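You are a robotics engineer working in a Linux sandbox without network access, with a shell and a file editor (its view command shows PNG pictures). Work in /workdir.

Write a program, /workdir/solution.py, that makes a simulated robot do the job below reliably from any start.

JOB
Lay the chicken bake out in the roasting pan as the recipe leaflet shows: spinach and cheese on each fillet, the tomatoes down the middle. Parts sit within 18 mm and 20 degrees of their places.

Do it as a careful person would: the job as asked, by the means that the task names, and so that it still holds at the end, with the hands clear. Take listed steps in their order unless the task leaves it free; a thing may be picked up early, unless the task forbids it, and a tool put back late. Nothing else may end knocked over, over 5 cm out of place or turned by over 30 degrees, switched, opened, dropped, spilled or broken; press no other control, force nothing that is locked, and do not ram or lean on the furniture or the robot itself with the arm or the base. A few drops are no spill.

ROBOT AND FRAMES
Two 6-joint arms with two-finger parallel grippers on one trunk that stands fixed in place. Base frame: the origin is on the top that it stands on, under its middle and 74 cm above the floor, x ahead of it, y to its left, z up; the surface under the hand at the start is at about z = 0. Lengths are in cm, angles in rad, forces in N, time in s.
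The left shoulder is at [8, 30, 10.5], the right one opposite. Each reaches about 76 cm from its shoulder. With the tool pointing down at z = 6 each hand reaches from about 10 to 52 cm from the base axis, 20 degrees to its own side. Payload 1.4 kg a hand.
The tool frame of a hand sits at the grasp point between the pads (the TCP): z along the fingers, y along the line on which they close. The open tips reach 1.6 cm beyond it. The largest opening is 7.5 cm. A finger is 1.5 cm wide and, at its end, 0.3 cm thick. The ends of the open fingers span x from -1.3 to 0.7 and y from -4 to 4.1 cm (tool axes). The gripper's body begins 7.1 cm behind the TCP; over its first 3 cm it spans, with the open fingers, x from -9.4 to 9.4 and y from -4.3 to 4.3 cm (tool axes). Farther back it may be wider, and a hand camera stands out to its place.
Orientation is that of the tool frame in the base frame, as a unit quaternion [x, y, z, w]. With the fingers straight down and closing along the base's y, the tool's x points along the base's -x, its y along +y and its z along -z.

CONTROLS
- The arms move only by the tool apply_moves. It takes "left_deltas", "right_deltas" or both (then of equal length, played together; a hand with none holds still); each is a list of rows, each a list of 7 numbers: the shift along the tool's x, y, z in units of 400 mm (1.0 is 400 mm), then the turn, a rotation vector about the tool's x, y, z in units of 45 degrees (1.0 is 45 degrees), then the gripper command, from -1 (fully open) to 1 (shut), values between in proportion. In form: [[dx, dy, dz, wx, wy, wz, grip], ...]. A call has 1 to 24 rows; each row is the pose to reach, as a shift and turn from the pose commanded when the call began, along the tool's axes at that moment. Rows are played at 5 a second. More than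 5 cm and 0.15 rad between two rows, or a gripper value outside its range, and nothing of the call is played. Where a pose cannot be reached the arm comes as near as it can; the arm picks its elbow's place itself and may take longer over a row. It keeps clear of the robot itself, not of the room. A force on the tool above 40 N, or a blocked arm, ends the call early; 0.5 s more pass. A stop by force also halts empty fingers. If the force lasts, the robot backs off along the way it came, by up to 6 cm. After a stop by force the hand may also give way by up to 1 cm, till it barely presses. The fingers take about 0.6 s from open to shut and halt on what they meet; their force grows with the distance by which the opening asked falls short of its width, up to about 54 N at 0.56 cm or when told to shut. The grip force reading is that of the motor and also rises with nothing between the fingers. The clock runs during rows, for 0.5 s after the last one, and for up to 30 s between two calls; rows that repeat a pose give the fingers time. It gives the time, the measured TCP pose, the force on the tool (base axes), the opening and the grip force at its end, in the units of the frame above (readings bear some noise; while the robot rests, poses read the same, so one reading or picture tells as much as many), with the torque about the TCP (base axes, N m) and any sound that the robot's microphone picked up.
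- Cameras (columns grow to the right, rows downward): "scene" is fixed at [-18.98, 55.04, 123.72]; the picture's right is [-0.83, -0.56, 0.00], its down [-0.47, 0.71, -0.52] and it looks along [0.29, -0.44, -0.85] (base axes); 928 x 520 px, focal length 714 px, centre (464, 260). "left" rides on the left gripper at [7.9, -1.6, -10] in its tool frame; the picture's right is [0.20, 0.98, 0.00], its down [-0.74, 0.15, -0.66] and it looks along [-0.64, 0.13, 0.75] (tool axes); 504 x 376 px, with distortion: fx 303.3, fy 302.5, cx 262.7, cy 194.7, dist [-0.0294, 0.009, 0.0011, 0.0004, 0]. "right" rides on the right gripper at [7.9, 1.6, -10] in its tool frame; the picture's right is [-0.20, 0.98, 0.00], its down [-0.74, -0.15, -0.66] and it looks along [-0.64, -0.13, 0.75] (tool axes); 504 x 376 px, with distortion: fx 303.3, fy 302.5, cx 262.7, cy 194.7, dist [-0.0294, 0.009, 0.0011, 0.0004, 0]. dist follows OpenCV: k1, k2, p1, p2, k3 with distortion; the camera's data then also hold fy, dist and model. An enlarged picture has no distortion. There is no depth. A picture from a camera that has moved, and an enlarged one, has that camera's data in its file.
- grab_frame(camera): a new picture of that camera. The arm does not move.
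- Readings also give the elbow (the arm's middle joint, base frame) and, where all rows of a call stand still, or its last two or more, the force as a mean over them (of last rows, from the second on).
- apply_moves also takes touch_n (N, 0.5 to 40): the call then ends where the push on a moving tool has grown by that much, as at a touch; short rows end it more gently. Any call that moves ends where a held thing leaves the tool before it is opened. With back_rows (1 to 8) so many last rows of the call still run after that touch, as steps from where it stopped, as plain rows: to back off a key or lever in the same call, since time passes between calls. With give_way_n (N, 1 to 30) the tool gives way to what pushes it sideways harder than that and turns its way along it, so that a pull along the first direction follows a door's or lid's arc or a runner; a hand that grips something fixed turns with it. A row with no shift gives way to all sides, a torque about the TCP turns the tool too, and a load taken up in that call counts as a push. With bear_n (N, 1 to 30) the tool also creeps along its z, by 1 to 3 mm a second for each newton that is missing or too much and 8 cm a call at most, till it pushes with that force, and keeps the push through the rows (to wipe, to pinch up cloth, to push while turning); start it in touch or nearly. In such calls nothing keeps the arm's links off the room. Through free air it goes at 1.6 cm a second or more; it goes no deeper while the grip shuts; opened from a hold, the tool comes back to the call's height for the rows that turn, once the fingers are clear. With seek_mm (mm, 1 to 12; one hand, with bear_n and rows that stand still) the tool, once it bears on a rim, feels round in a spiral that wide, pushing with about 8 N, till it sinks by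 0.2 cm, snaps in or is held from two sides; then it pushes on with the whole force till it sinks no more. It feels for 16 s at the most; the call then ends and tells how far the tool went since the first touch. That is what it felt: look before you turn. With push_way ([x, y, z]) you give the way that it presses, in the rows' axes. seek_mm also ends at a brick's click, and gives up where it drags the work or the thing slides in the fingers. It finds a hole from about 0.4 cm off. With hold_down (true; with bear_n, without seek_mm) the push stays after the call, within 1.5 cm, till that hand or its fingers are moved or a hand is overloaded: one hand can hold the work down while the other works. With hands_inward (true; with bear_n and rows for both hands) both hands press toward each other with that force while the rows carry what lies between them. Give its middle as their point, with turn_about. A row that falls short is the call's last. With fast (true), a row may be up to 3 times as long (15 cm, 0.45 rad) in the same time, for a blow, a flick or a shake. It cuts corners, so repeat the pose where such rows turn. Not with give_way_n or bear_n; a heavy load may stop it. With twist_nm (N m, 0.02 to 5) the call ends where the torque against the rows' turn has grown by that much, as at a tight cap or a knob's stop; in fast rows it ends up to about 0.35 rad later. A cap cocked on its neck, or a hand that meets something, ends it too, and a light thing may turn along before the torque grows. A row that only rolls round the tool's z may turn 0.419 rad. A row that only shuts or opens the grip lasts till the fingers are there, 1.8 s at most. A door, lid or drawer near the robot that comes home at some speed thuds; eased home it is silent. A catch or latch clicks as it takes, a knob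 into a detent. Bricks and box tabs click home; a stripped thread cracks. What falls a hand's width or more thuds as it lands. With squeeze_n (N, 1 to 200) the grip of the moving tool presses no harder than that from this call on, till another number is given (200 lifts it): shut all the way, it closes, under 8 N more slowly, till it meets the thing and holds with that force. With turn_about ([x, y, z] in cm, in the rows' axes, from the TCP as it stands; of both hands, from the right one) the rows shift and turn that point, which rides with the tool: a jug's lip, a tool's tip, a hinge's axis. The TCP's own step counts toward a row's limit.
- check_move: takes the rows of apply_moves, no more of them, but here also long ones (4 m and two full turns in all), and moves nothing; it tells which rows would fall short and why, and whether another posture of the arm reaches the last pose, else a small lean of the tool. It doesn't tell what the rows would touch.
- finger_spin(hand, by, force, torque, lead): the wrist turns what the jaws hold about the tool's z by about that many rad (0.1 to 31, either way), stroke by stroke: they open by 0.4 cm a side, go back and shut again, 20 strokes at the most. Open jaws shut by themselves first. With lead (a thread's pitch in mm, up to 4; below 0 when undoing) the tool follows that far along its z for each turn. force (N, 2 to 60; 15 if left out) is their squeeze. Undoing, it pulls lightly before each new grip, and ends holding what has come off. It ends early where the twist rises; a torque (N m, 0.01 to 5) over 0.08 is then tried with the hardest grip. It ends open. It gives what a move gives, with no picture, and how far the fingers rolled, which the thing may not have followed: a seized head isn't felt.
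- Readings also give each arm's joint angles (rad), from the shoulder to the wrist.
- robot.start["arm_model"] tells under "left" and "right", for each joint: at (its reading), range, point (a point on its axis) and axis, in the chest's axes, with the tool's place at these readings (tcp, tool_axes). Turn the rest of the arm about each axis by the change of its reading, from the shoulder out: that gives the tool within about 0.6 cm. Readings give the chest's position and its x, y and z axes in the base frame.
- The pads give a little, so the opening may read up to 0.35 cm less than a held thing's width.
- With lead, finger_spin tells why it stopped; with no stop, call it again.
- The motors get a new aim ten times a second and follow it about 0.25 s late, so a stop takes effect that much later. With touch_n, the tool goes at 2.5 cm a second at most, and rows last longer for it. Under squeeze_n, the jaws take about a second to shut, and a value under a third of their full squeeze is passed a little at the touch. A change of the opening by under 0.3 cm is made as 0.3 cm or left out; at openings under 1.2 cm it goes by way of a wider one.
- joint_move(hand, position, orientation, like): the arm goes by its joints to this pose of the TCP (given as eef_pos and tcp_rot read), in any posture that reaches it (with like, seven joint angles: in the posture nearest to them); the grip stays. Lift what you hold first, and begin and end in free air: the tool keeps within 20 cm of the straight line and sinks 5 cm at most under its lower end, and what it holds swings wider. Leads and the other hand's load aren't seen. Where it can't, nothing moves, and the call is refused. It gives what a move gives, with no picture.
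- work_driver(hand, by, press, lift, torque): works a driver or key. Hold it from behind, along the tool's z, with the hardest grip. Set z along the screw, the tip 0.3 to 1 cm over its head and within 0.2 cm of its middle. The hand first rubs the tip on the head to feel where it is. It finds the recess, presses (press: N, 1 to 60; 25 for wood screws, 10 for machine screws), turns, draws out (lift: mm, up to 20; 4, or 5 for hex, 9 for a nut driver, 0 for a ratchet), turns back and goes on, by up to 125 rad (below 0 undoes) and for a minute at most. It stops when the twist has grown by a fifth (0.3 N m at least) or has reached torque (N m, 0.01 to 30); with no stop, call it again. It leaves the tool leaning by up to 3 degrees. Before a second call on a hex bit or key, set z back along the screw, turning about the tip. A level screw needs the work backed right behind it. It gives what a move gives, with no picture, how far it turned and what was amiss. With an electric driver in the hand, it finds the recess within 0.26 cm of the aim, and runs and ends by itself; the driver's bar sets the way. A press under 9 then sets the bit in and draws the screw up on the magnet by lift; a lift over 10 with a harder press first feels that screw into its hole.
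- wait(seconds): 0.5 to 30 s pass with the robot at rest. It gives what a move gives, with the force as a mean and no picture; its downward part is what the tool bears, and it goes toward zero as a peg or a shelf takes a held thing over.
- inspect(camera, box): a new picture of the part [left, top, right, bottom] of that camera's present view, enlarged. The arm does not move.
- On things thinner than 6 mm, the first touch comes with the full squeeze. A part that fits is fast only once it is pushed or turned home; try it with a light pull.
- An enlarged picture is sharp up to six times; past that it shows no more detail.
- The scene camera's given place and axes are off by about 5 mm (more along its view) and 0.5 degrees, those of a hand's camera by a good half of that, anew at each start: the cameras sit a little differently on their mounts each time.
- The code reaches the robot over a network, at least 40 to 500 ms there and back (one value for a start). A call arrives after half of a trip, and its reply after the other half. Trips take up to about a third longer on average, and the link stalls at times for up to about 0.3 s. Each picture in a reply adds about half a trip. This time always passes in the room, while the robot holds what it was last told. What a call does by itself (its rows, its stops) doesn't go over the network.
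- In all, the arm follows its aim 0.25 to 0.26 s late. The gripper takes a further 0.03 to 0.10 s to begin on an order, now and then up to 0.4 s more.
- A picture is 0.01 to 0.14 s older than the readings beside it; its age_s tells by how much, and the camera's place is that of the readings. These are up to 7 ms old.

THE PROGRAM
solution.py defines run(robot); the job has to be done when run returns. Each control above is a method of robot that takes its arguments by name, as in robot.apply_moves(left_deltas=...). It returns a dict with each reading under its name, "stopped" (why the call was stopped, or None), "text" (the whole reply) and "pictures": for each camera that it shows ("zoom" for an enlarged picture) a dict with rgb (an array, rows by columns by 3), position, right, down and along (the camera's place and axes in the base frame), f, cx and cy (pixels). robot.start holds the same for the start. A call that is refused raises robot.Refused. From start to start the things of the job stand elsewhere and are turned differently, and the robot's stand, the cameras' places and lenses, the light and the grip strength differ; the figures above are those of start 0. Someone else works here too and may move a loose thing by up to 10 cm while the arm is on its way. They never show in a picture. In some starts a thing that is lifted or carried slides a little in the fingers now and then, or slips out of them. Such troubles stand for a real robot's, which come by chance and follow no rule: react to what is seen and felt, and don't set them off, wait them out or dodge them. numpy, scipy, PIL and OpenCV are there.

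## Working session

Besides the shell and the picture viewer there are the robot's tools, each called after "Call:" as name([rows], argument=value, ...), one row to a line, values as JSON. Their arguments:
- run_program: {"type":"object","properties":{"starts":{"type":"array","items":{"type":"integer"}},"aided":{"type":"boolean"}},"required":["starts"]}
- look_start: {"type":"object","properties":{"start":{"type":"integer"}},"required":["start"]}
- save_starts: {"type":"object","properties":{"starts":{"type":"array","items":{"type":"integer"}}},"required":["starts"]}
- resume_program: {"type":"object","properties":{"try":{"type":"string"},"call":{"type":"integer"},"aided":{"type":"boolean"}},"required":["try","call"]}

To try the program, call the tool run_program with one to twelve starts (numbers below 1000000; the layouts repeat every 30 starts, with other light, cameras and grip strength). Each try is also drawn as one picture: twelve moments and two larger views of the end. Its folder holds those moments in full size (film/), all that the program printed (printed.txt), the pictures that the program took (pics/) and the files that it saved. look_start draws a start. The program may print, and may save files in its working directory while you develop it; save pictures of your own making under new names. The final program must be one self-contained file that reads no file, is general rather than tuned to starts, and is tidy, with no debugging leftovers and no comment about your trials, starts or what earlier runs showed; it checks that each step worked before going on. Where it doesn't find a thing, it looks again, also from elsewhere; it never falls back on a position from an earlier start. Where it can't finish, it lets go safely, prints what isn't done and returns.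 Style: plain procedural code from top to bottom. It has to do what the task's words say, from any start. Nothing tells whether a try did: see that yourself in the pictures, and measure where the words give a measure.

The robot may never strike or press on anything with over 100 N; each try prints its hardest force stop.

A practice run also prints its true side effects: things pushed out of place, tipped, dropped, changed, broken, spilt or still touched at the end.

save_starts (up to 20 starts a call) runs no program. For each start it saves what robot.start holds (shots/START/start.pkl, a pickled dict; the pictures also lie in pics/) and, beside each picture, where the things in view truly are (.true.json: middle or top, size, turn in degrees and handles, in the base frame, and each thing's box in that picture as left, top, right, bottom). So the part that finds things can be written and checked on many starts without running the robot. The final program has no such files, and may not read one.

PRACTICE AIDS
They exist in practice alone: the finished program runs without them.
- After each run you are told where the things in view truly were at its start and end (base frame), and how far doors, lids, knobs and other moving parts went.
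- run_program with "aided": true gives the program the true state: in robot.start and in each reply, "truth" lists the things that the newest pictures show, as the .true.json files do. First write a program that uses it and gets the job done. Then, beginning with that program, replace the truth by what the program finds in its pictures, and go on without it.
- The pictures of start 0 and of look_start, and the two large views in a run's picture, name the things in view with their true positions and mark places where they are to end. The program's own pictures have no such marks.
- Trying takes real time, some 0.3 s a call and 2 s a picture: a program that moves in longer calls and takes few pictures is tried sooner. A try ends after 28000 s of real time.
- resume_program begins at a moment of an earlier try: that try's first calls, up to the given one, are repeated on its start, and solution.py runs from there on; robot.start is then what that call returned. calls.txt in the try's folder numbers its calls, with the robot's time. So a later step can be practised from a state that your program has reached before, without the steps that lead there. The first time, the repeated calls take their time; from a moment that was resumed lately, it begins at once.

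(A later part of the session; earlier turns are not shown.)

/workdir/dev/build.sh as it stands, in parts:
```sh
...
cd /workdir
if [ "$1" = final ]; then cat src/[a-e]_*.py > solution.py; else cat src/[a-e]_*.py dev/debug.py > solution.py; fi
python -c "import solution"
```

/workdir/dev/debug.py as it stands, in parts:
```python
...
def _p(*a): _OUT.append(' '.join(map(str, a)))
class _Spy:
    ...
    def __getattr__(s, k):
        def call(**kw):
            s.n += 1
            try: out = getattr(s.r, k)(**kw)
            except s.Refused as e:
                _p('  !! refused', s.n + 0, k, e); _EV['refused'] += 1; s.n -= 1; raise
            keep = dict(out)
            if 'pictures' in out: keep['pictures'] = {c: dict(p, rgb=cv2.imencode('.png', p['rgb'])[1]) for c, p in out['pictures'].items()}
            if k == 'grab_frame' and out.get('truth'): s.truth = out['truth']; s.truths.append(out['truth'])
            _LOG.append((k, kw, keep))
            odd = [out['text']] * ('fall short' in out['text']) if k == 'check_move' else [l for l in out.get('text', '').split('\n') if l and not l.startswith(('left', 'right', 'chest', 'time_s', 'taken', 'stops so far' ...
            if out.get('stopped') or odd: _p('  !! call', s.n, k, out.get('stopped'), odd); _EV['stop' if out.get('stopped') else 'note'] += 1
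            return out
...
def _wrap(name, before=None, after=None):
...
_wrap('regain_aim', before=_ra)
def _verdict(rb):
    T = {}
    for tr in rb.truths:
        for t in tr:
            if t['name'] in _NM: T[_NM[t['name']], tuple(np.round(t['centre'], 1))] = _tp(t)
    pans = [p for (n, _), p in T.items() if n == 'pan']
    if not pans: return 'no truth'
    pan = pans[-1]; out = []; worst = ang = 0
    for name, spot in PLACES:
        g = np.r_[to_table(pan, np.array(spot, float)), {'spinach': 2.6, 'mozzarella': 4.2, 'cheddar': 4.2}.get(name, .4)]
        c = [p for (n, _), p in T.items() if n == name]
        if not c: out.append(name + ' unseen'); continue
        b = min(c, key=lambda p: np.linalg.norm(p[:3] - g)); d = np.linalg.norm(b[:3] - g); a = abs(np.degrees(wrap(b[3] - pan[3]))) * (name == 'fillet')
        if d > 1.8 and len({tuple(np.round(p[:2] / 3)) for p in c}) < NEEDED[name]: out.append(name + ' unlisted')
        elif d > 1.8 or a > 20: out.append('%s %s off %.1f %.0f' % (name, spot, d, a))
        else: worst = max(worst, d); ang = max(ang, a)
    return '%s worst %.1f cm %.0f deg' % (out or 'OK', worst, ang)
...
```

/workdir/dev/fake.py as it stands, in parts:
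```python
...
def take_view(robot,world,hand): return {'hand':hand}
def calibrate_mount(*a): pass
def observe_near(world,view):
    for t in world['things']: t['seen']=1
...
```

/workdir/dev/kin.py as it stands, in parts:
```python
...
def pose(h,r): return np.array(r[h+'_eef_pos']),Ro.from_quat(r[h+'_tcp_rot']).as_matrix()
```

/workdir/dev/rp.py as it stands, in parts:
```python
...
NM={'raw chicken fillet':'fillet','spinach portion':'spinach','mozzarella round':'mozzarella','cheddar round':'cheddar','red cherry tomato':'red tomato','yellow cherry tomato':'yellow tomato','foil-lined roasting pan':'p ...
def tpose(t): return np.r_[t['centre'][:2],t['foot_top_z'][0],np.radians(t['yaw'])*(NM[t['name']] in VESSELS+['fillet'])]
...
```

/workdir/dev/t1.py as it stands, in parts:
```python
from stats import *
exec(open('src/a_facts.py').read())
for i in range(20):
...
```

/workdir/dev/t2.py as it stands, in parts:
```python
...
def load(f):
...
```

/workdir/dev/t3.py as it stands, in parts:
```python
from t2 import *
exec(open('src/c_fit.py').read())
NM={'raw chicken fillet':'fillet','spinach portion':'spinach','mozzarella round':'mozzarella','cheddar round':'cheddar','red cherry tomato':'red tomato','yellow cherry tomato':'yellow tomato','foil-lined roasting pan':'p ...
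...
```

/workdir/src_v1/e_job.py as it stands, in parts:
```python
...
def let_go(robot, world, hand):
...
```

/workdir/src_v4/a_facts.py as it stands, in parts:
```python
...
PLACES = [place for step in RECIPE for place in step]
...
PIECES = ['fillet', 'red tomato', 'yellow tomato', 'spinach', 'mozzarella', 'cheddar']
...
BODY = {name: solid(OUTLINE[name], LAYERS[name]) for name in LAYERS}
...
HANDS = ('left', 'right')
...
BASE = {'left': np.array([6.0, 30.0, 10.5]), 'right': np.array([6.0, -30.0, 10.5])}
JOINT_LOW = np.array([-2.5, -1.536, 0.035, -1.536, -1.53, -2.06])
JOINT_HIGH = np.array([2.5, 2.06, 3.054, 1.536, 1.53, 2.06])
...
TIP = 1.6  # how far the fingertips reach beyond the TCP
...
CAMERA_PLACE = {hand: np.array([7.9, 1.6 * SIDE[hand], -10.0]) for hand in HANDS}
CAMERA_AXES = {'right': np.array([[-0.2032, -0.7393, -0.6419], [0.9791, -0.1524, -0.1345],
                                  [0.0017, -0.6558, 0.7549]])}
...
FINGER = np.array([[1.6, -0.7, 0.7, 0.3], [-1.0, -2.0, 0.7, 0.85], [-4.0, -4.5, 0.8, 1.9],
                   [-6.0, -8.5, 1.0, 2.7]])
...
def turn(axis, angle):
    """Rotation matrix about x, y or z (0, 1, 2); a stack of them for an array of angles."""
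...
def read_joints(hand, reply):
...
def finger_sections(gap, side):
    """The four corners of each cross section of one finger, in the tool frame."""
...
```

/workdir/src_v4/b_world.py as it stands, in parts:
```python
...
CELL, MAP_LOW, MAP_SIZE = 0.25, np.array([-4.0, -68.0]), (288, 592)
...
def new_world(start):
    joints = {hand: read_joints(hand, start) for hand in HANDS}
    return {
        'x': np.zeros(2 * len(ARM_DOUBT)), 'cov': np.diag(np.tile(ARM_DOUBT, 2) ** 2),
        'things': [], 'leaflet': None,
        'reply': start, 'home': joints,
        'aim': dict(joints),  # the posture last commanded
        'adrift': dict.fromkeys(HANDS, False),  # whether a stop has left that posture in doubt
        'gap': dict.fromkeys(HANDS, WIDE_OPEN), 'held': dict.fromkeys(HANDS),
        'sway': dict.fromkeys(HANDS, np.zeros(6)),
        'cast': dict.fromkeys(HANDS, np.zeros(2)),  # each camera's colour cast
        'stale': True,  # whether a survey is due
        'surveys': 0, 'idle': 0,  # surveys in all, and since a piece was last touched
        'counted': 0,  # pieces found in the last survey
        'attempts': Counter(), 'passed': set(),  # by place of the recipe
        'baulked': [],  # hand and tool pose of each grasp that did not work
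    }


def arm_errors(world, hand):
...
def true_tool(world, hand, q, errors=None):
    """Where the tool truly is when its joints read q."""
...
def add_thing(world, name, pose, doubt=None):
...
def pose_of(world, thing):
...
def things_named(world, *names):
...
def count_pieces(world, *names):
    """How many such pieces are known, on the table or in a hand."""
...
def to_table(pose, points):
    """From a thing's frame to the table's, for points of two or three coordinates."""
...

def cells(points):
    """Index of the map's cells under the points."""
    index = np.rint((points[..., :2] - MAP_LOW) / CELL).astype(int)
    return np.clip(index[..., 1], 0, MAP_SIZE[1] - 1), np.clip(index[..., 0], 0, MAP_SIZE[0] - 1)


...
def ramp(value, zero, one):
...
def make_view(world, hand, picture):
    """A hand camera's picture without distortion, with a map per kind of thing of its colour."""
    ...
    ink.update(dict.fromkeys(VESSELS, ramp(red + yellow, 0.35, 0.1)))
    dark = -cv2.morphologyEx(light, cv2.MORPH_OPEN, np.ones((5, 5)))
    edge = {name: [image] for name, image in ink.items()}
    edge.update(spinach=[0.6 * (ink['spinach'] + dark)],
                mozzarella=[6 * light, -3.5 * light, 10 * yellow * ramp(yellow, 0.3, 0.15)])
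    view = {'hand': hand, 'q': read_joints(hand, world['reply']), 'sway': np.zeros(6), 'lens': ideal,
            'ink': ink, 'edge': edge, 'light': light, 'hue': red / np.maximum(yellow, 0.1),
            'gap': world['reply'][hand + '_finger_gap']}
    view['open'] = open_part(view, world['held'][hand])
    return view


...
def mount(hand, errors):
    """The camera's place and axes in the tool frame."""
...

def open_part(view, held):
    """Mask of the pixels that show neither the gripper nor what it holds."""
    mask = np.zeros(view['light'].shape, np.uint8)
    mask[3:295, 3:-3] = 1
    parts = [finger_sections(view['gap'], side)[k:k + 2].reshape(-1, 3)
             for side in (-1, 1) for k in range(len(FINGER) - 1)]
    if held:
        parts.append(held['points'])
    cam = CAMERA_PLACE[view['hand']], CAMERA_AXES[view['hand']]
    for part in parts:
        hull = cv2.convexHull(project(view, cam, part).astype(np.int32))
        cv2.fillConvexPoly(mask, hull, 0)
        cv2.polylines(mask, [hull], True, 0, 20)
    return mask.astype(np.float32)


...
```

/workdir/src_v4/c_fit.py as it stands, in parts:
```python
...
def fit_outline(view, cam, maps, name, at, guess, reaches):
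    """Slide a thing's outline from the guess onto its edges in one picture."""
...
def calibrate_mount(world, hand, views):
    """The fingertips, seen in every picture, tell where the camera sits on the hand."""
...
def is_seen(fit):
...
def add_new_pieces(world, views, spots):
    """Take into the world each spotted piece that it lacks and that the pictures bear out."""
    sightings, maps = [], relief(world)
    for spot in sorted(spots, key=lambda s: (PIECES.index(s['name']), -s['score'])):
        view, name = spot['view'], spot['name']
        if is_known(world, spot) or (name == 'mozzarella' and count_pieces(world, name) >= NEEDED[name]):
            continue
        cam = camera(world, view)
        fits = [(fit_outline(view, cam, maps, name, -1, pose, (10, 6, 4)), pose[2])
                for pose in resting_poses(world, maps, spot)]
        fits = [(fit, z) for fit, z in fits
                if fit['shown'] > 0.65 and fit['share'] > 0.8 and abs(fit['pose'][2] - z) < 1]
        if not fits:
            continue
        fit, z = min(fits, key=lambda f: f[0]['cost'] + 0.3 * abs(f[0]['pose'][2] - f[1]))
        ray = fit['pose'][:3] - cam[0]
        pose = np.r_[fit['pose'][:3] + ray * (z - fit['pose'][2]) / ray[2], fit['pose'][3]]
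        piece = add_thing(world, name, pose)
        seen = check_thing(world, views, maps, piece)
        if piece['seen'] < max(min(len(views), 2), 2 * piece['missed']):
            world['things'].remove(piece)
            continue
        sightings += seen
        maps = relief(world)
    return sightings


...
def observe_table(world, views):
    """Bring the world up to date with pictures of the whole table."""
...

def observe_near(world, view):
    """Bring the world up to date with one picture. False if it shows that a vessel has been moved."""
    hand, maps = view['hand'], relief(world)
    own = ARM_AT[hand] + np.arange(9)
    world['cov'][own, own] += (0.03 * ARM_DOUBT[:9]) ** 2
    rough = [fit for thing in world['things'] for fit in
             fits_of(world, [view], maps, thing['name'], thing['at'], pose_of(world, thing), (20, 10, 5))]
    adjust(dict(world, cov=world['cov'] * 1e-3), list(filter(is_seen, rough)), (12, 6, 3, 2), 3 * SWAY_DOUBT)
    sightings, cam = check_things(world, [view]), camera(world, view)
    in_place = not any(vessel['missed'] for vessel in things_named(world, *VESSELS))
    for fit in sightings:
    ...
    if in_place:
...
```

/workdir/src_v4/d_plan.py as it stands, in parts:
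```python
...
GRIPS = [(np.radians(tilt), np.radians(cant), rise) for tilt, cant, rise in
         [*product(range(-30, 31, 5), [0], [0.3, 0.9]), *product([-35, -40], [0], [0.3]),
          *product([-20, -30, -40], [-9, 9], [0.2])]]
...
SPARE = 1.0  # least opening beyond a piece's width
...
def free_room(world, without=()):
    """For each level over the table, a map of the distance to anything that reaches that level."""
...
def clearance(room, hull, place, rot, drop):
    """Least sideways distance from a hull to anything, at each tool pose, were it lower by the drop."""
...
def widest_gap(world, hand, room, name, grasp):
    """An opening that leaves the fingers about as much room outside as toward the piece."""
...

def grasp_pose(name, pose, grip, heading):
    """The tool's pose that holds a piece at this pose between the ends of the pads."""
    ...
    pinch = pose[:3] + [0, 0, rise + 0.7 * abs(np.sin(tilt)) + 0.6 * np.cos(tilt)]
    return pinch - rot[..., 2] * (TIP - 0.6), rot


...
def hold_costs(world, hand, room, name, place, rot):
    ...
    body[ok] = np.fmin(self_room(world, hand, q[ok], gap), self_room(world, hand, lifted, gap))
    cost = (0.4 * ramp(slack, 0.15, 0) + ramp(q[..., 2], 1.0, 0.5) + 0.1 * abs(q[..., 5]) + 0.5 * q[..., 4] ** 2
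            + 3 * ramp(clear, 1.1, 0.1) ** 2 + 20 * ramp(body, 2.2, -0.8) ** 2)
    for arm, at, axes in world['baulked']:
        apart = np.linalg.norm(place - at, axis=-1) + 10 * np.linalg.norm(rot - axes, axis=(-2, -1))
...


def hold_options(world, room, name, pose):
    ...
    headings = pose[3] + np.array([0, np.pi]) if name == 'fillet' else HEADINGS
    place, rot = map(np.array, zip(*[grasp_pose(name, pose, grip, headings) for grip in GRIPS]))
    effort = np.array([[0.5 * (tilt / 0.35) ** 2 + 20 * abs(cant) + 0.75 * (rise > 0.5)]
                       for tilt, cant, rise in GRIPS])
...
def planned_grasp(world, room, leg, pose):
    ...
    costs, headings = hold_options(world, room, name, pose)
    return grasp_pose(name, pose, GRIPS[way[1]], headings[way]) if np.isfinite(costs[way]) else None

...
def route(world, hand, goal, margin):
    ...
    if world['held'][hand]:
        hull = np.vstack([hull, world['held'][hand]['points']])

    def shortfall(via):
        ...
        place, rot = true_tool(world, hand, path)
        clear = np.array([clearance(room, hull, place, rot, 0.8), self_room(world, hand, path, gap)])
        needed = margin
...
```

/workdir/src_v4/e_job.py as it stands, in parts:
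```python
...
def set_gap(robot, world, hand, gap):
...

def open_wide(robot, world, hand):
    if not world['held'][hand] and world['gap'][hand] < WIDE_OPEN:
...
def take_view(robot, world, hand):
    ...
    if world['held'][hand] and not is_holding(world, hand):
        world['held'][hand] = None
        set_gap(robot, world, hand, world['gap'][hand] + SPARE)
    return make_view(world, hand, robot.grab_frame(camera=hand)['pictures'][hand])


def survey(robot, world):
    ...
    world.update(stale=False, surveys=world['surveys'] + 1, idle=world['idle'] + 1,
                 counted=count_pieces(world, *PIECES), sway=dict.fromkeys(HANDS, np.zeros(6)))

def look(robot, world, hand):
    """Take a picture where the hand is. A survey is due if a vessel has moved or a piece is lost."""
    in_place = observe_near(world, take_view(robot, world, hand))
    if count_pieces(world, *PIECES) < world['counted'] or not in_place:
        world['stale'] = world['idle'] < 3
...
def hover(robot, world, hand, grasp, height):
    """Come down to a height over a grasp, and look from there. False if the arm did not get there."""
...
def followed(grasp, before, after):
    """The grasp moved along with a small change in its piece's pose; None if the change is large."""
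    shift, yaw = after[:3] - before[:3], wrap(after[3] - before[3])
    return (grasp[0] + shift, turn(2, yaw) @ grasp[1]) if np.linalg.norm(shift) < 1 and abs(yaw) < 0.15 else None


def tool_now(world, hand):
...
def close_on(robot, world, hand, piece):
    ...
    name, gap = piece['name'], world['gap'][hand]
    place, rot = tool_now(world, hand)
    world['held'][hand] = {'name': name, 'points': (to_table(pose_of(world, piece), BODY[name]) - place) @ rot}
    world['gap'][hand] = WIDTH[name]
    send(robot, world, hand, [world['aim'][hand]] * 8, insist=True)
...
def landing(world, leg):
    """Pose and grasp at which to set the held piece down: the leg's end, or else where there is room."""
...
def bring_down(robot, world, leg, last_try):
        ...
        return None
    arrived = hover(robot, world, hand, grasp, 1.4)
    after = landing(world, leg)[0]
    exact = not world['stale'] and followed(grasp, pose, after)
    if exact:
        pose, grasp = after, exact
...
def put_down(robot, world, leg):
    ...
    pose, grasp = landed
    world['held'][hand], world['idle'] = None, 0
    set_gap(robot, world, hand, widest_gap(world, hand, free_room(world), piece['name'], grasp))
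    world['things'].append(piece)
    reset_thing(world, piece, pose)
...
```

View /workdir/dev/o.png

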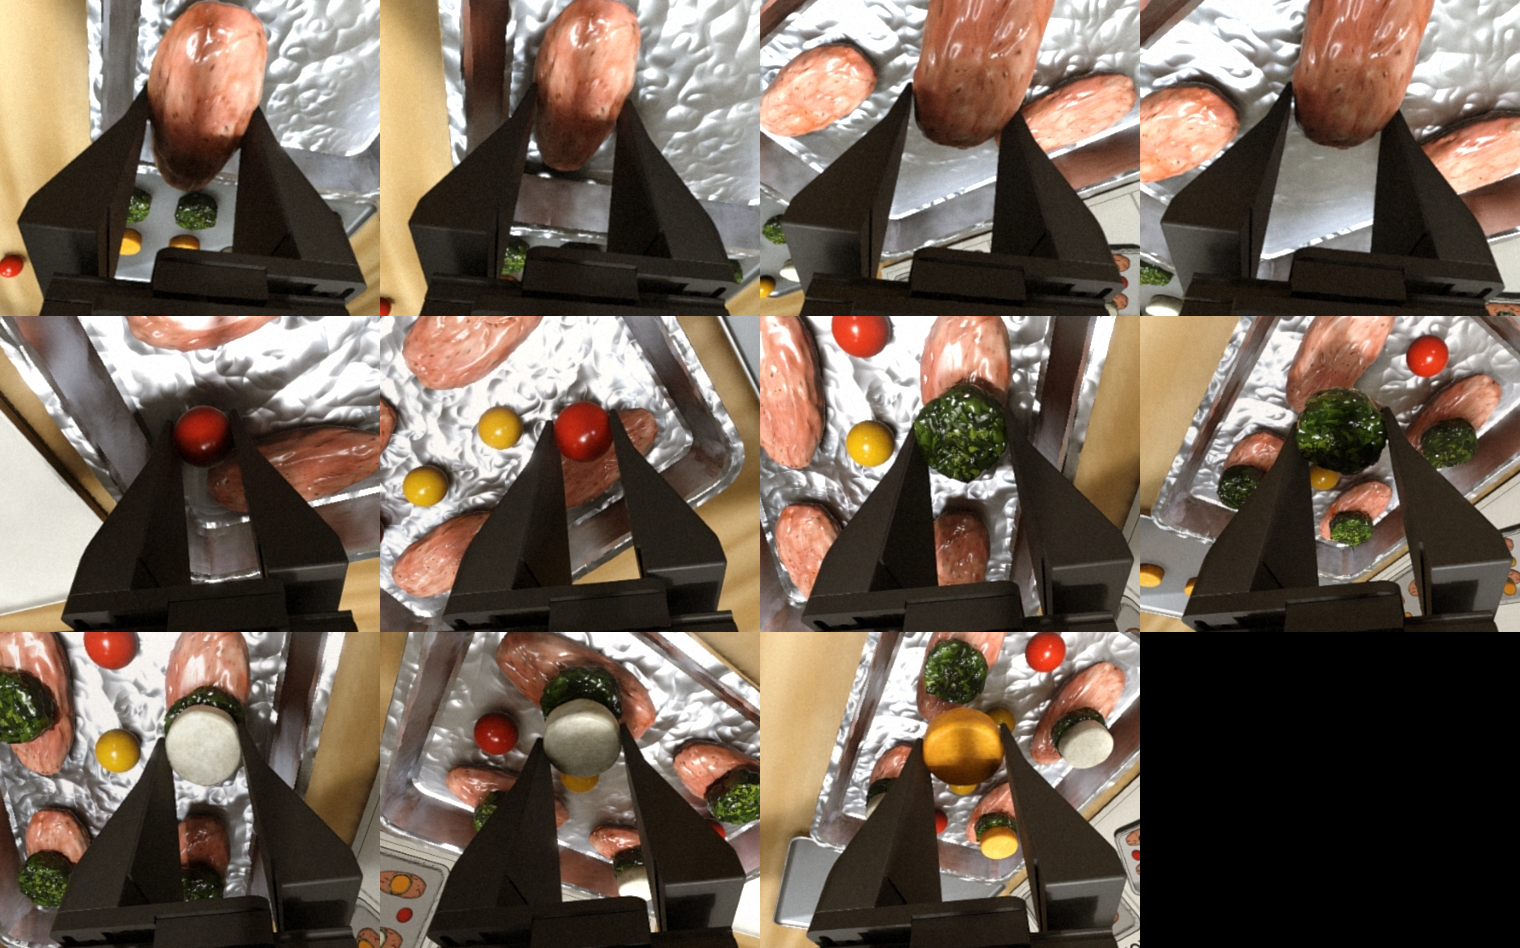

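```bash
cd /workdir && for s in 2 4 9 11 14 19; do grep SURVEY runs/016_start$s/trace.txt | cut -c1-22 | tr '\n' ' '; echo; done; grep SURVEY runs/016_start14/trace.txt | head -1 | tr ';' '\n' | grep "yell\|ched"; grep "^LEG.*yellow" runs/016_start14/trace.txt | cut -c1-150
python - <<'E'
def sub(f,a,b):
    s=open(f).read(); assert s.count(a)==1,(f,a,s.count(a)); open(f,'w').write(s.replace(a,b))
A='src/a_facts.py';B='src/b_world.py';C='src/c_fit.py';D='src/d_plan.py';E='src/e_job.py'
sub(A,"JOINT_LOW = np.array([-2.5, -1.536, 0.035, -1.536, -1.53, -2.06])","JOINT_LOW = np.array([-2.5, -1.536, 0.55, -1.536, -1.53, -2.06])  # the elbow is kept from stretching")
sub(B,"""        'sway': dict""","""        'slid': np.zeros(3),  # how far the held piece is from its planned place, in the tool frame
        'sway': dict""")
sub(B,"    view['open'] = open_part(view, world['held'][hand])\n","    view['open'] = open_part(view, [held_points(world, hand)] if world['held'][hand] else [])\n")
sub(B,'''def open_part(view, held):
    """Mask of the pixels that show neither the gripper nor what it holds."""
    mask = np.zeros(view['light'].shape, np.uint8)
    mask[3:295, 3:-3] = 1
    parts = [finger_sections(view['gap'], side)[k:k + 2].reshape(-1, 3)
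             for side in (-1, 1) for k in range(len(FINGER) - 1)]
    if held:
        parts.append(held['points'])
    cam = CAMERA_PLACE[view['hand']], CAMERA_AXES[view['hand']]
    for part in parts:
''','''def open_part(view, held):
    """Mask of the pixels that show neither the gripper nor the bodies that it holds."""
    mask = np.zeros(view['light'].shape, np.uint8)
    mask[3:295, 3:-3] = 1
    fingers = [finger_sections(view['gap'], side)[k:k + 2].reshape(-1, 3)
               for side in (-1, 1) for k in range(len(FINGER) - 1)]
    cam = CAMERA_PLACE[view['hand']], CAMERA_AXES[view['hand']]
    for part in fingers + held:
''')
sub(B,'''def cells(points):''','''def held_points(world, hand):
    """Points on the piece that a hand holds, in its tool frame."""
    held = world['held'][hand]
    place, rot = held['grasp']
    return (to_table(held['pose'], BODY[held['name']]) - place) @ rot + world['slid']


def cells(points):''')
sub(C,'''def observe_near(world, view):''','''def observe_held(world, view):
    """Find how far the held piece has slid, as if the hand were still where it took the piece."""
    hand = view['hand']
    name, pose, (place, rot) = (world['held'][hand][key] for key in ('name', 'pose', 'grasp'))
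    eye, axes = mount(hand, arm_errors(world, hand))
    cam, bare = (place + rot @ eye, rot @ axes), dict(view, open=open_part(view, []))
    nothing = np.zeros((2, MAP_SIZE[1], MAP_SIZE[0]))
    along, span = np.cross(rot[:, 1], [0, 0, 1]), 3 if name == 'fillet' else 1
    shifts = [rot @ world['slid']] + [k * along - [0, 0, z] for k in range(-span, span + 1) for z in (0, 1.2)]
    fits = [fit_outline(bare, cam, nothing, name, 0, pose + [*shift, 0], (14, 8, 5)) for shift in shifts]
    return fits, rot, pose


def observe_near(world, view):''')
sub(D,"        hull = np.vstack([hull, world['held'][hand]['points']])","        hull = np.vstack([hull, held_points(world, hand)])")
sub(D,"clearance(room, hull, place, rot, 0.8)","clearance(room, hull, place, rot, 1.5)")
sub(E,"""    place, rot = tool_now(world, hand)
    world['held'][hand] = {'name': name, 'points': (to_table(pose_of(world, piece), BODY[name]) - place) @ rot}
""","""    world['held'][hand] = {'name': name, 'pose': pose_of(world, piece), 'grasp': tool_now(world, hand)}
""")
E
dev/build.sh; cd dev; cat > d4.py <<'E'
from rp import *
import re
for run in sys.argv[1:]:
    s,log=pickle.load(open(f'/workdir/runs/{run}/log.pkl','rb'));w=new_world(s)
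    def dec(r,h): p=dict(r['pictures'][h]);p['rgb']=cv2.imdecode(p['rgb'],1);return p
    V=[]
    for k,kw,r in log:
        if k=='grab_frame':
            V.append(make_view(w,kw['camera'],dec(r,kw['camera'])))
            if len(V)==32: break
        elif 'left_eef_pos' in r: w['reply']=r
    for h in HANDS: calibrate_mount(w,h,[v for v in V if v['hand']==h])
    observe_table(w,V);del V;out=[]
    for n,(k,kw,r) in enumerate(log,1):
        if k=='apply_moves':
            h='left' if 'left_deltas' in kw else 'right';g=kw[h+'_deltas'][-1][6]
            if g<1: w['held'][h]=None
            elif not w['held'][h]:
                P,R=true_tool(w,h,read_joints(h,r))
                c=[t for t in r['truth'] if NM.get(t['name']) in PIECES];t=min(c,key=lambda t:np.linalg.norm(t['centre']-P))
                if np.linalg.norm(t['centre']-P)>4: t={'name':'red cherry tomato','centre':P,'foot_top_z':[0.4 if P[0]>20 else 0],'yaw':0}
                nm=NM[t['name']];pose=tpose(t);tilt=np.arcsin(np.dot(R[:,2],np.cross(R[:,1],[0,0,1])))
                rise=0.3 if P[2]+R[2,2]*1.6-.7*abs(np.sin(tilt))-.2*nm.endswith('tomato')-pose[2]<.65 else .9
                off=grasp_pose(nm,pose,(tilt,0,rise),0)[0][2];pl=pose[:3]-R[:,2]*1.0;pl[2]=off
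                w['held'][h]={'name':nm,'pose':pose,'grasp':(pl,R)}
        if k=='grab_frame':
            h=kw['camera']
            if w['held'][h]: out.append((n,dict(w['held'][h]),h,w['reply'][h+'_finger_gap'],r['pictures'][h],w['reply']))
        elif 'left_eef_pos' in r: w['reply']=r
    pickle.dump((w,out),open(f'held_{run}.pkl','wb'))
E
python d4.py 016_start14 016_start2 016_start4 & python d4.py 016_start9 016_start11 016_start19; wait
cat > d5.py <<'E'
from rp import *
R={}
for f in sorted(glob.glob('held_*.pkl')):
    w,out=pickle.load(open(f,'rb'))
    for n,held,h,gap,p,rep in out:
        p=dict(p,rgb=cv2.imdecode(p['rgb'],1));w['held']={'left':None,'right':None,h:held};w['reply']=rep;w['slid']=np.zeros(3)
        v=make_view(w,h,p);fits,rot,pose=observe_held(w,v);al=np.cross(rot[:,1],[0,0,1])
        d=lambda f:[(f['pose'][:3]-pose[:3])@al,(f['pose'][:3]-pose[:3])@rot[:,1],f['pose'][2]-pose[2],f['share'],f['cost'],f['shown']]
        b=min(fits,key=lambda f:f['cost']);R.setdefault(held['name'],[]).append(d(fits[0])+d(b))
        if max(map(abs,d(b)[:3]))>.7 or fits[0]['share']<.6: print(f[9:-4],n,held['name'],np.array(d(fits[0])),np.array(d(b)))
for k,a in R.items(): a=np.array(a);print(k,len(a),'\n',np.percentile(a,[5,50,95],axis=0))
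E
python d5.py
```

```text
SURVEY call 155 n 16 p SURVEY call 738 n 16 p SURVEY call 1301 n 16  
SURVEY call 161 n 16 p SURVEY call 1148 n 16  
SURVEY call 153 n 16 p SURVEY call 460 n 16 p SURVEY call 1225 n 16  
SURVEY call 158 n 16 p SURVEY call 368 n 16 p SURVEY call 1205 n 16  
SURVEY call 154 n 17 p SURVEY call 838 n 16 p SURVEY call 1313 n 16  
SURVEY call 154 n 16 p SURVEY call 1179 n 16  
 yello 47.4 -34.7 0.4 (5/0)
 yello 40.7 -34.7 0.4 (7/0)
 yello 47.4 -34.6 0.4 (3/0)
 chedd 34.0 -27.7 0.4 (9/0)
 chedd 27.3 -27.7 0.4 (6/0) leaflet [54.  2.  0.  0.] [ 0.2 -0.5 -0.1  2.5  1.1  1. ] [ 0.   0.  -0.3  2.1 -1.1  2.7]
LEG call 488 t 605.3 yellow tomato [ 40.63 -34.66   0.37  -0.  ] -> [36.54  6.55  0.4  -1.58] right tilt 0 cant 0 rise 0.3 ('yellow tomato', (-3.3, 0)
LEG call 542 t 674.4 yellow tomato [ 47.3  -34.66   0.39   0.  ] -> [36.47 -0.04  0.4  -1.58] right tilt 0 cant 0 rise 0.3 ('yellow tomato', (3.3, 0))
start11 584 yellow tomato [ 0.21 -0.15 -0.16  0.67  0.68  0.32] [ 0.83 -0.29 -1.15  0.89  0.36  0.32]
start11 635 yellow tomato [ 0.71 -0.35 -1.01  0.82  0.53  0.39] [ 1.11 -0.39 -1.58  1.    0.23  0.32]
start11 809 spinach [ 1.01 -0.14 -0.68  0.92  0.43  0.46] [ 1.31 -0.3  -1.02  0.93  0.33  0.5 ]
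start11 854 spinach [ 0.58 -0.45 -0.29  0.71  0.76  0.5 ] [ 1.14 -0.46 -0.78  0.77  0.64  0.46]
start14 227 fillet [ 0.39 -0.06 -1.19  1.    0.27  0.65] [ 0.42 -0.05 -1.31  1.    0.25  0.65]
start14 266 fillet [-1.15  0.12 -0.12  0.19  1.67  0.65] [-3.03  0.21  0.13  0.95  0.42  0.53]
start14 272 fillet [-1.11  0.42  0.11  0.29  1.46  0.7 ] [-2.96  0.2   0.08  1.    0.26  0.53]
start14 468 red tomato [ 0.39 -0.19 -0.49  1.    0.31  0.32] [ 0.71 -0.23 -1.03  1.    0.26  0.32]
start14 475 red tomato [ 0.46 -0.12 -0.56  1.    0.25  0.32] [ 0.72 -0.16 -0.97  1.    0.24  0.32]
start14 517 yellow tomato [ 0.05 -0.02  0.03  0.67  0.7   0.32] [ 0.87 -0.26 -1.26  0.67  0.66  0.32]
start14 523 yellow tomato [ 0.41 -0.11 -0.5   0.89  0.4   0.32] [ 0.77 -0.16 -1.    1.    0.29  0.32]
start14 570 yellow tomato [ 0.27 -0.06 -0.49  1.    0.15  0.32] [ 0.53 -0.11 -0.82  1.    0.13  0.32]
start14 576 yellow tomato [ 0.35 -0.24 -0.65  0.67  0.88  0.32] [ 0.9  -0.24 -1.47  0.73  0.51  0.39]
start14 912 spinach [ 0.55 -0.2  -0.67  0.92  0.4   0.46] [ 0.8  -0.19 -0.99  1.    0.28  0.5 ]
start14 918 spinach [ 0.66 -0.23 -0.73  0.86  0.45  0.5 ] [ 0.93 -0.28 -1.07  1.    0.32  0.5 ]
start14 957 spinach [ 0.63 -0.25 -0.65  1.    0.34  0.46] [ 1.06 -0.21 -1.14  0.92  0.27  0.46]
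start19 470 red tomato [ 0.3  -0.24 -0.33  1.    0.19  0.32] [ 0.62 -0.2  -0.76  1.    0.19  0.36]
start19 477 red tomato [ 0.33 -0.23 -0.32  1.    0.29  0.32] [ 0.76 -0.21 -0.89  1.    0.22  0.32]
start19 663 spinach [ 0.41 -0.25 -0.68  1.    0.24  0.5 ] [ 0.52 -0.27 -0.91  1.    0.22  0.5 ]
start19 670 spinach [ 0.44 -0.31 -0.75  0.93  0.36  0.54] [ 0.56 -0.33 -1.03  1.    0.22  0.5 ]
start19 723 spinach [ 0.75 -0.03 -0.63  0.85  0.62  0.46] [ 1.03 -0.06 -0.99  0.85  0.59  0.46]
start19 768 spinach [ 0.45 -0.06 -0.44  0.54  1.02  0.46] [ 1.49 -0.29 -1.47  0.64  0.82  0.5 ]
start19 808 spinach [ 0.95 -0.1  -0.74  1.    0.31  0.46] [ 0.96 -0.1  -0.76  1.    0.25  0.46]
start19 815 spinach [ 1.18 -0.22 -0.98  1.    0.25  0.5 ] [ 1.21 -0.22 -1.01  1.    0.25  0.5 ]
start2 558 yellow tomato [ 0.28 -0.07 -0.45  1.    0.2   0.39] [ 0.55 -0.13 -0.82  1.    0.17  0.46]
start2 564 yellow tomato [ 0.31 -0.09 -0.47  1.    0.13  0.39] [ 0.64 -0.16 -0.91  1.    0.13  0.46]
start2 808 spinach [ 0.49 -0.03 -0.52  0.81  0.71  0.57] [ 1.15 -0.59 -1.35  0.8   0.6   0.54]
start2 814 spinach [ 0.68 -0.25 -0.71  0.8   0.67  0.54] [ 0.92 -0.36 -1.1   0.8   0.59  0.54]
start2 851 spinach [ 0.64 -0.2  -0.76  1.    0.32  0.5 ] [ 0.86 -0.21 -1.09  1.    0.26  0.5 ]
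start2 857 spinach [ 0.75 -0.3  -0.88  1.    0.32  0.5 ] [ 0.97 -0.31 -1.22  1.    0.25  0.5 ]
start2 901 spinach [ 0.37 -0.22 -0.21  0.64  0.91  0.5 ] [ 1.37  0.02 -1.27  0.86  0.49  0.5 ]
start2 940 spinach [ 0.62 -0.21 -0.96  1.    0.31  0.54] [ 0.87 -0.23 -1.27  1.    0.27  0.54]
start2 946 spinach [ 0.58 -0.29 -0.91  0.93  0.31  0.54] [ 0.66 -0.32 -1.05  0.93  0.27  0.54]
start2 988 mozzarella [-1.17  0.21  1.43  1.    0.48  0.5 ] [ 0.52 -0.16 -1.92  0.94  0.36  0.57]
start4 639 spinach [-0.14  0.2   0.38  0.93  0.38  0.5 ] [ 1.15  0.05 -1.11  1.    0.29  0.46]
start4 645 spinach [ 0.16  0.23 -0.12  0.77  0.62  0.46] [ 0.95 -0.05 -0.91  0.85  0.5   0.46]
start4 691 spinach [ 1.17 -0.1  -0.68  1.    0.31  0.46] [ 1.45 -0.12 -0.97  1.    0.26  0.46]
start4 773 spinach [ 0.27 -0.02  0.1   1.    0.01  0.07] [ 1. -0.  0.  0.  0.  0.]
start4 780 spinach [ 0.01  0.53 -0.01  1.    0.15  0.11] [ 1. -0.  0.  0.  0.  0.]
start4 823 mozzarella [0. 0. 0. 0. 0. 0.] [0. 0. 0. 0. 0. 0.]
start4 830 mozzarella [0. 0. 0. 0. 0. 0.] [0. 0. 0. 0. 0. 0.]
start4 933 cheddar [-0.3  -0.02  1.14  0.85  0.48  0.46] [-0.17  0.02  0.9   0.93  0.47  0.5 ]
start9 534 red tomato [0.17 0.08 0.72 1.   0.2  0.32] [0.17 0.08 0.72 1.   0.2  0.32]
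start9 540 red tomato [0.16 0.07 0.79 1.   0.31 0.32] [0.16 0.07 0.79 1.   0.31 0.32]
start9 577 yellow tomato [0. 0. 0. 0. 0. 0.] [0. 0. 0. 0. 0. 0.]
start9 583 yellow tomato [0. 0. 0. 0. 0. 0.] [0. 0. 0. 0. 0. 0.]
start9 624 yellow tomato [0. 0. 0. 0. 0. 0.] [0. 0. 0. 0. 0. 0.]
start9 631 yellow tomato [0. 0. 0. 0. 0. 0.] [0. 0. 0. 0. 0. 0.]
start9 736 spinach [-0.09  0.28  0.41  0.85  0.61  0.46] [ 1.05  0.17 -0.56  0.85  0.49  0.46]
start9 823 spinach [ 0.26 -0.21 -0.06  0.58  0.95  0.43] [ 1.39  0.34 -1.16  0.92  0.47  0.43]
start9 1005 cheddar [-0.21  0.03  0.84  0.92  0.46  0.43] [-0.21  0.03  0.84  0.92  0.46  0.43]
start9 1011 cheddar [-0.51  0.    1.19  1.    0.21  0.43] [-0.51  0.    1.19  1.    0.21  0.43]
start9 1053 cheddar [0.01 0.   0.74 1.   0.32 0.46] [0.01 0.   0.74 1.   0.32 0.46]
start9 1059 cheddar [-0.17 -0.01  0.89  0.85  0.49  0.46] [-0.17 -0.01  0.89  0.85  0.49  0.46]
fillet 60 
 [[-0.24 -0.13 -0.29  0.83  0.16  0.47 -0.23 -0.12 -0.31  0.87  0.16  0.47]
 [ 0.04  0.02  0.03  1.    0.26  0.6   0.05  0.02  0.02  1.    0.25  0.6 ]
 [ 0.21  0.09  0.34  1.    0.5   0.68  0.21  0.09  0.34  1.    0.43  0.68]]
red tomato 26 
 [[ 0.01 -0.22 -0.48  1.    0.06  0.32  0.01 -0.21 -0.95  1.    0.06  0.32]
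 [ 0.17 -0.1  -0.14  1.    0.12  0.32  0.17 -0.1  -0.14  1.    0.11  0.32]
 [ 0.48  0.07  0.6   1.    0.3   0.38  0.72  0.07  0.6   1.    0.26  0.38]]
yellow tomato 26 
 [[-0.01 -0.22 -0.61  0.    0.    0.   -0.01 -0.28 -1.42  0.    0.    0.  ]
 [ 0.14 -0.09 -0.08  0.94  0.16  0.32  0.23 -0.11 -0.2   1.    0.15  0.32]
 [ 0.4   0.    0.15  1.    0.69  0.39  0.89  0.    0.14  1.    0.56  0.45]]
spinach 48 
 [[-0.18 -0.37 -0.9   0.67  0.19  0.43 -0.14 -0.42 -1.27  0.69  0.19  0.43]
 [ 0.39 -0.13 -0.32  0.93  0.38  0.46  0.62 -0.15 -0.65  0.93  0.34  0.46]
 [ 0.99  0.26  0.54  1.    0.86  0.54  1.38  0.12  0.54  1.    0.59  0.54]]
mozzarella 24 
 [[-0.46 -0.07 -0.03  0.13  0.01  0.06 -0.28 -0.1  -0.03  0.13  0.01  0.06]
 [-0.1   0.02  0.26  1.    0.17  0.43 -0.06  0.02  0.22  1.    0.16  0.43]
 [ 0.06  0.19  1.21  1.    0.41  0.49  0.32  0.14  0.48  1.    0.35  0.46]]
cheddar 24 
 [[-0.5  -0.07 -0.01  0.84  0.16  0.43 -0.21 -0.07 -0.08  0.84  0.16  0.43]
 [-0.    0.    0.35  1.    0.26  0.46 -0.01 -0.    0.28  1.    0.25  0.46]
 [ 0.11  0.1   1.1   1.    0.49  0.46  0.21  0.06  0.9   1.    0.49  0.5 ]]
```

```bash
cd /workdir && python - <<'E'
def sub(f,a,b):
    s=open(f).read(); assert s.count(a)==1,(f,a,s.count(a)); open(f,'w').write(s.replace(a,b))
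A='src/a_facts.py';B='src/b_world.py';C='src/c_fit.py';D='src/d_plan.py';E='src/e_job.py'
s=open(C).read();a=s.index('def observe_held');b=s.index('def observe_near')
s=s[:a]+'''def observe_held_fillet(world, view):
    """Find how far the held fillet is off its place in the fingers, as if it still lay where it was taken."""
    hand = view['hand']
    pose, (place, rot) = world['held'][hand]['pose'], world['held'][hand]['grasp']
    eye, axes = mount(hand, arm_errors(world, hand))
    cam, bare = (place + rot @ eye, rot @ axes), dict(view, open=open_part(view, []))
    nothing = np.zeros((2, MAP_SIZE[1], MAP_SIZE[0]))
    guesses = [np.r_[to_table(pose, np.array([x, 0, z])), pose[3]] for x in range(-4, 5) for z in (0, -1.2)]
    fits = [fit_outline(bare, cam, nothing, 'fillet', 0, guess, (14, 8, 5)) for guess in guesses]
    fit = min((fit for fit in fits if is_seen(fit)), key=lambda fit: fit['cost'], default=None)
    if fit:
        slid = (fit['pose'] - pose)[:3] @ rot * [1, 0, 1]
        if np.linalg.norm(slid - world['slid']) > 0.5:
            world['slid'] = slid


'''+s[b:]
open(C,'w').write(s)
sub(C,"""        piece = add_thing(world, name, pose)
        seen = check""","""        if any(np.linalg.norm(pose_of(world, other)[:3] - pose[:3]) < 1.1 for other in things_named(world, *PIECES)):
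            continue
        piece = add_thing(world, name, pose)
        seen = check""")
sub(D,"""    place, rot = map(np.array, zip(*[grasp_pose(name, pose, grip, headings) for grip in GRIPS]))
""","""    place, rot = map(np.array, zip(*[grasp_pose(world, name, pose, grip, headings) for grip in GRIPS]))
""")
sub(D,"def grasp_pose(name, pose, grip, heading):","def grasp_pose(world, name, pose, grip, heading):")
sub(D,"    return pinch - rot[..., 2] * (TIP - 0.6), rot","    return pinch - rot @ (world['slid'] + [0, 0, TIP - 0.6]), rot")
sub(D,"return grasp_pose(name, pose, GRIPS[way[1]], headings[way])","return grasp_pose(world, name, pose, GRIPS[way[1]], headings[way])")
sub(D,"""    cost = (0.4 * ramp(slack, 0.15, 0) + ramp(q[..., 2], 1.0, 0.5) + 0.1 * abs(q[..., 5]) + 0.5 * q[..., 4] ** 2
            + 3 * ramp(clear, 1.1, 0.1) ** 2 + 20 * ramp(body, 2.2, -0.8) ** 2)
""","""    cost = (0.4 * ramp(slack, 0.15, 0) + 3 * ramp(q[..., 2], 1.1, 0.6) ** 2 + 0.5 * q[..., 4] ** 2
            + 0.1 * abs(q[..., 5]) + 0.05 * abs(q[..., 5] - world['aim'][hand][5])
            + 3 * ramp(clear, 1.1, 0.1) ** 2 + 20 * ramp(body, 2.2, -0.8) ** 2)
""")
sub(E,"""        world['held'][hand] = None
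        set_gap(robot, world, hand, world['gap'][hand] + SPARE)
    return make_view(world, hand, robot.grab_frame(camera=hand)['pictures'][hand])
""","""        let_go(robot, world, hand, world['gap'][hand] + SPARE)
    return make_view(world, hand, robot.grab_frame(camera=hand)['pictures'][hand])
""")
sub(E,"""def open_wide(""","""def let_go(robot, world, hand, gap):
    world['held'][hand], world['slid'] = None, np.zeros(3)
    set_gap(robot, world, hand, gap)


def open_wide(""")
sub(E,"""        world['held'][hand] = None
        set_gap(robot, world, hand, gap)
    return bool""","""        let_go(robot, world, hand, gap)
    return bool""")
sub(E,"""    world['held'][hand], world['idle'] = None, 0
    set_gap(robot, world, hand, widest_gap(world, hand, free_room(world), piece['name'], grasp))
""","""    let_go(robot, world, hand, widest_gap(world, hand, free_room(world), piece['name'], grasp))
    world['idle'] = 0
""")
sub(E,"""    in_place = observe_near(world, take_view(robot, world, hand))
""","""    view, held = take_view(robot, world, hand), world['held'][hand]
    if held and held['name'] == 'fillet':
        observe_held_fillet(world, view)
    in_place = observe_near(world, view)
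""")
sub(E,"counted=count_pieces(world, *PIECES), sway","counted=min(count_pieces(world, *PIECES), len(PLACES)), sway")
sub(E,"""    arrived = hover(robot, world, hand, grasp, 1.4)
    after = landing(world, leg)[0]
    exact = not world['stale'] and followed(grasp, pose, after)
""","""    slid = world['slid']
    arrived = hover(robot, world, hand, grasp, 1.4)
    after = landing(world, leg)[0]
    exact = not world['stale'] and followed(grasp, pose, after - [*grasp[1] @ (world['slid'] - slid), 0])
""")
sub(E,"""    return (grasp[0] + shift, turn(2, yaw) @ grasp[1]) if np.linalg.norm(shift) < 1 and abs(yaw) < 0.15 else None
""","""    small = np.linalg.norm(shift * [1, 1, 0.5]) < 1 and abs(yaw) < 0.15
    return (grasp[0] + shift, turn(2, yaw) @ grasp[1]) if small else None
""")
s=open('dev/debug.py').read()
s=s.replace("def _verdict(rb):","""def _sl(r, w, v):
    if w['slid'] is not w['sl0']: _EV['slid'] += 1; _p('  SLID', w['slid'])
_wrap('observe_held_fillet', before=lambda w, v: w.update(sl0=w['slid']), after=_sl)
def _verdict(rb):""").replace("_p('  !! call', s.n, k, out.get('stopped'), odd)","_p('  !! call', s.n, k, out.get('stopped') or odd)")
open('dev/debug.py','w').write(s)
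sub('dev/fake.py',"def calibrate_mount(*a): pass","def calibrate_mount(*a): pass\ndef observe_held_fillet(*a): pass")
E
dev/build.sh; cd dev; cat > d5.py <<'E'
from rp import *
for f in sorted(glob.glob('held_*.pkl')):
    w,out=pickle.load(open(f,'rb'))
    for n,held,h,gap,p,rep in out:
        if held['name']!='fillet': continue
        p=dict(p,rgb=cv2.imdecode(p['rgb'],1));w['held']={'left':None,'right':None,h:held};w['reply']=rep;w['slid']=np.zeros(3)
        observe_held_fillet(w,make_view(w,h,p))
        if w['slid'].any(): print(f,n,w['slid'])
E
python d5.py; (timeout 500 python fake.py 4 8 9 17 > f1.txt 2>&1 &  timeout 500 python fake.py 12 15 0 13 > f2.txt 2>&1; wait); cat f1.txt f2.txt | cut -c1-300
```

```text
held_016_start14.pkl 227 [-0.4  -0.    1.27]
held_016_start14.pkl 266 [ 3.04  0.   -0.13]
held_016_start14.pkl 272 [ 2.95  0.   -0.07]
held_016_start19.pkl 430 [-0.18 -0.   -0.49]
held_016_start4.pkl 228 [0.05 0.   0.63]
held_016_start4.pkl 234 [ 0.06 -0.    0.52]
4 undone [] ffffryyrssssm*mmc[l t-10 c0]c moves 356 t 901 short 0 self 1.4 bias -0.3 pitch 1 bad [] cpu 47
8 undone [] ffffry*yy*yrssssmmcc[l t-5 c0] moves 375 t 937 short 0 self 2.6 bias -0.7 pitch 3 bad [] cpu 53
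9 undone [] ffffryy*yr[r t-20 c0]ssssmmc[l t0 c0]c moves 360 t 912 short 0 self 0.8 bias -0.3 pitch -8 bad [] cpu 55
17 undone [] ffffryy*yrssssmmc[l t5 c0]c moves 359 t 901 short 0 self 0.9 bias 0.4 pitch -9 bad [] cpu 44
12 undone [] ffffryyrssssmmcc[r t-20 c0] moves 346 t 886 short 0 self 1.9 bias -0.0 pitch -0 bad [] cpu 39
15 undone [] ffffr*ryyrssssm*mmc[l t0 c0]c moves 375 t 947 short 0 self 2.4 bias -0.6 pitch 3 bad [] cpu 57
0 undone [] ffff*fryyrssssmmcc moves 354 t 875 short 0 self 2.1 bias 0.1 pitch -2 bad [] cpu 44
13 undone [] fff*ff*fryyrssssmmcc moves 368 t 909 short 0 self 3.1 bias 0.7 pitch 2 bad [] cpu 45
```

```bash
cd /workdir && cp -r src src_v5
cat > dev/ev.sh <<'E'
#!/bin/sh
for d in /workdir/runs/$1_*; do echo "== $(basename $d)"; grep -n -v "^LEG\|^  lower True\|^  pick True\|^  put \|^SURVEY\|^VERDICT" $d/trace.txt | sed 's/ (the readings are.*//;s/; the commanded pose.*//;s/array//g' | cut -c1-${2:-200}; done
E
chmod +x dev/ev.sh
```

```text
(no output)
```

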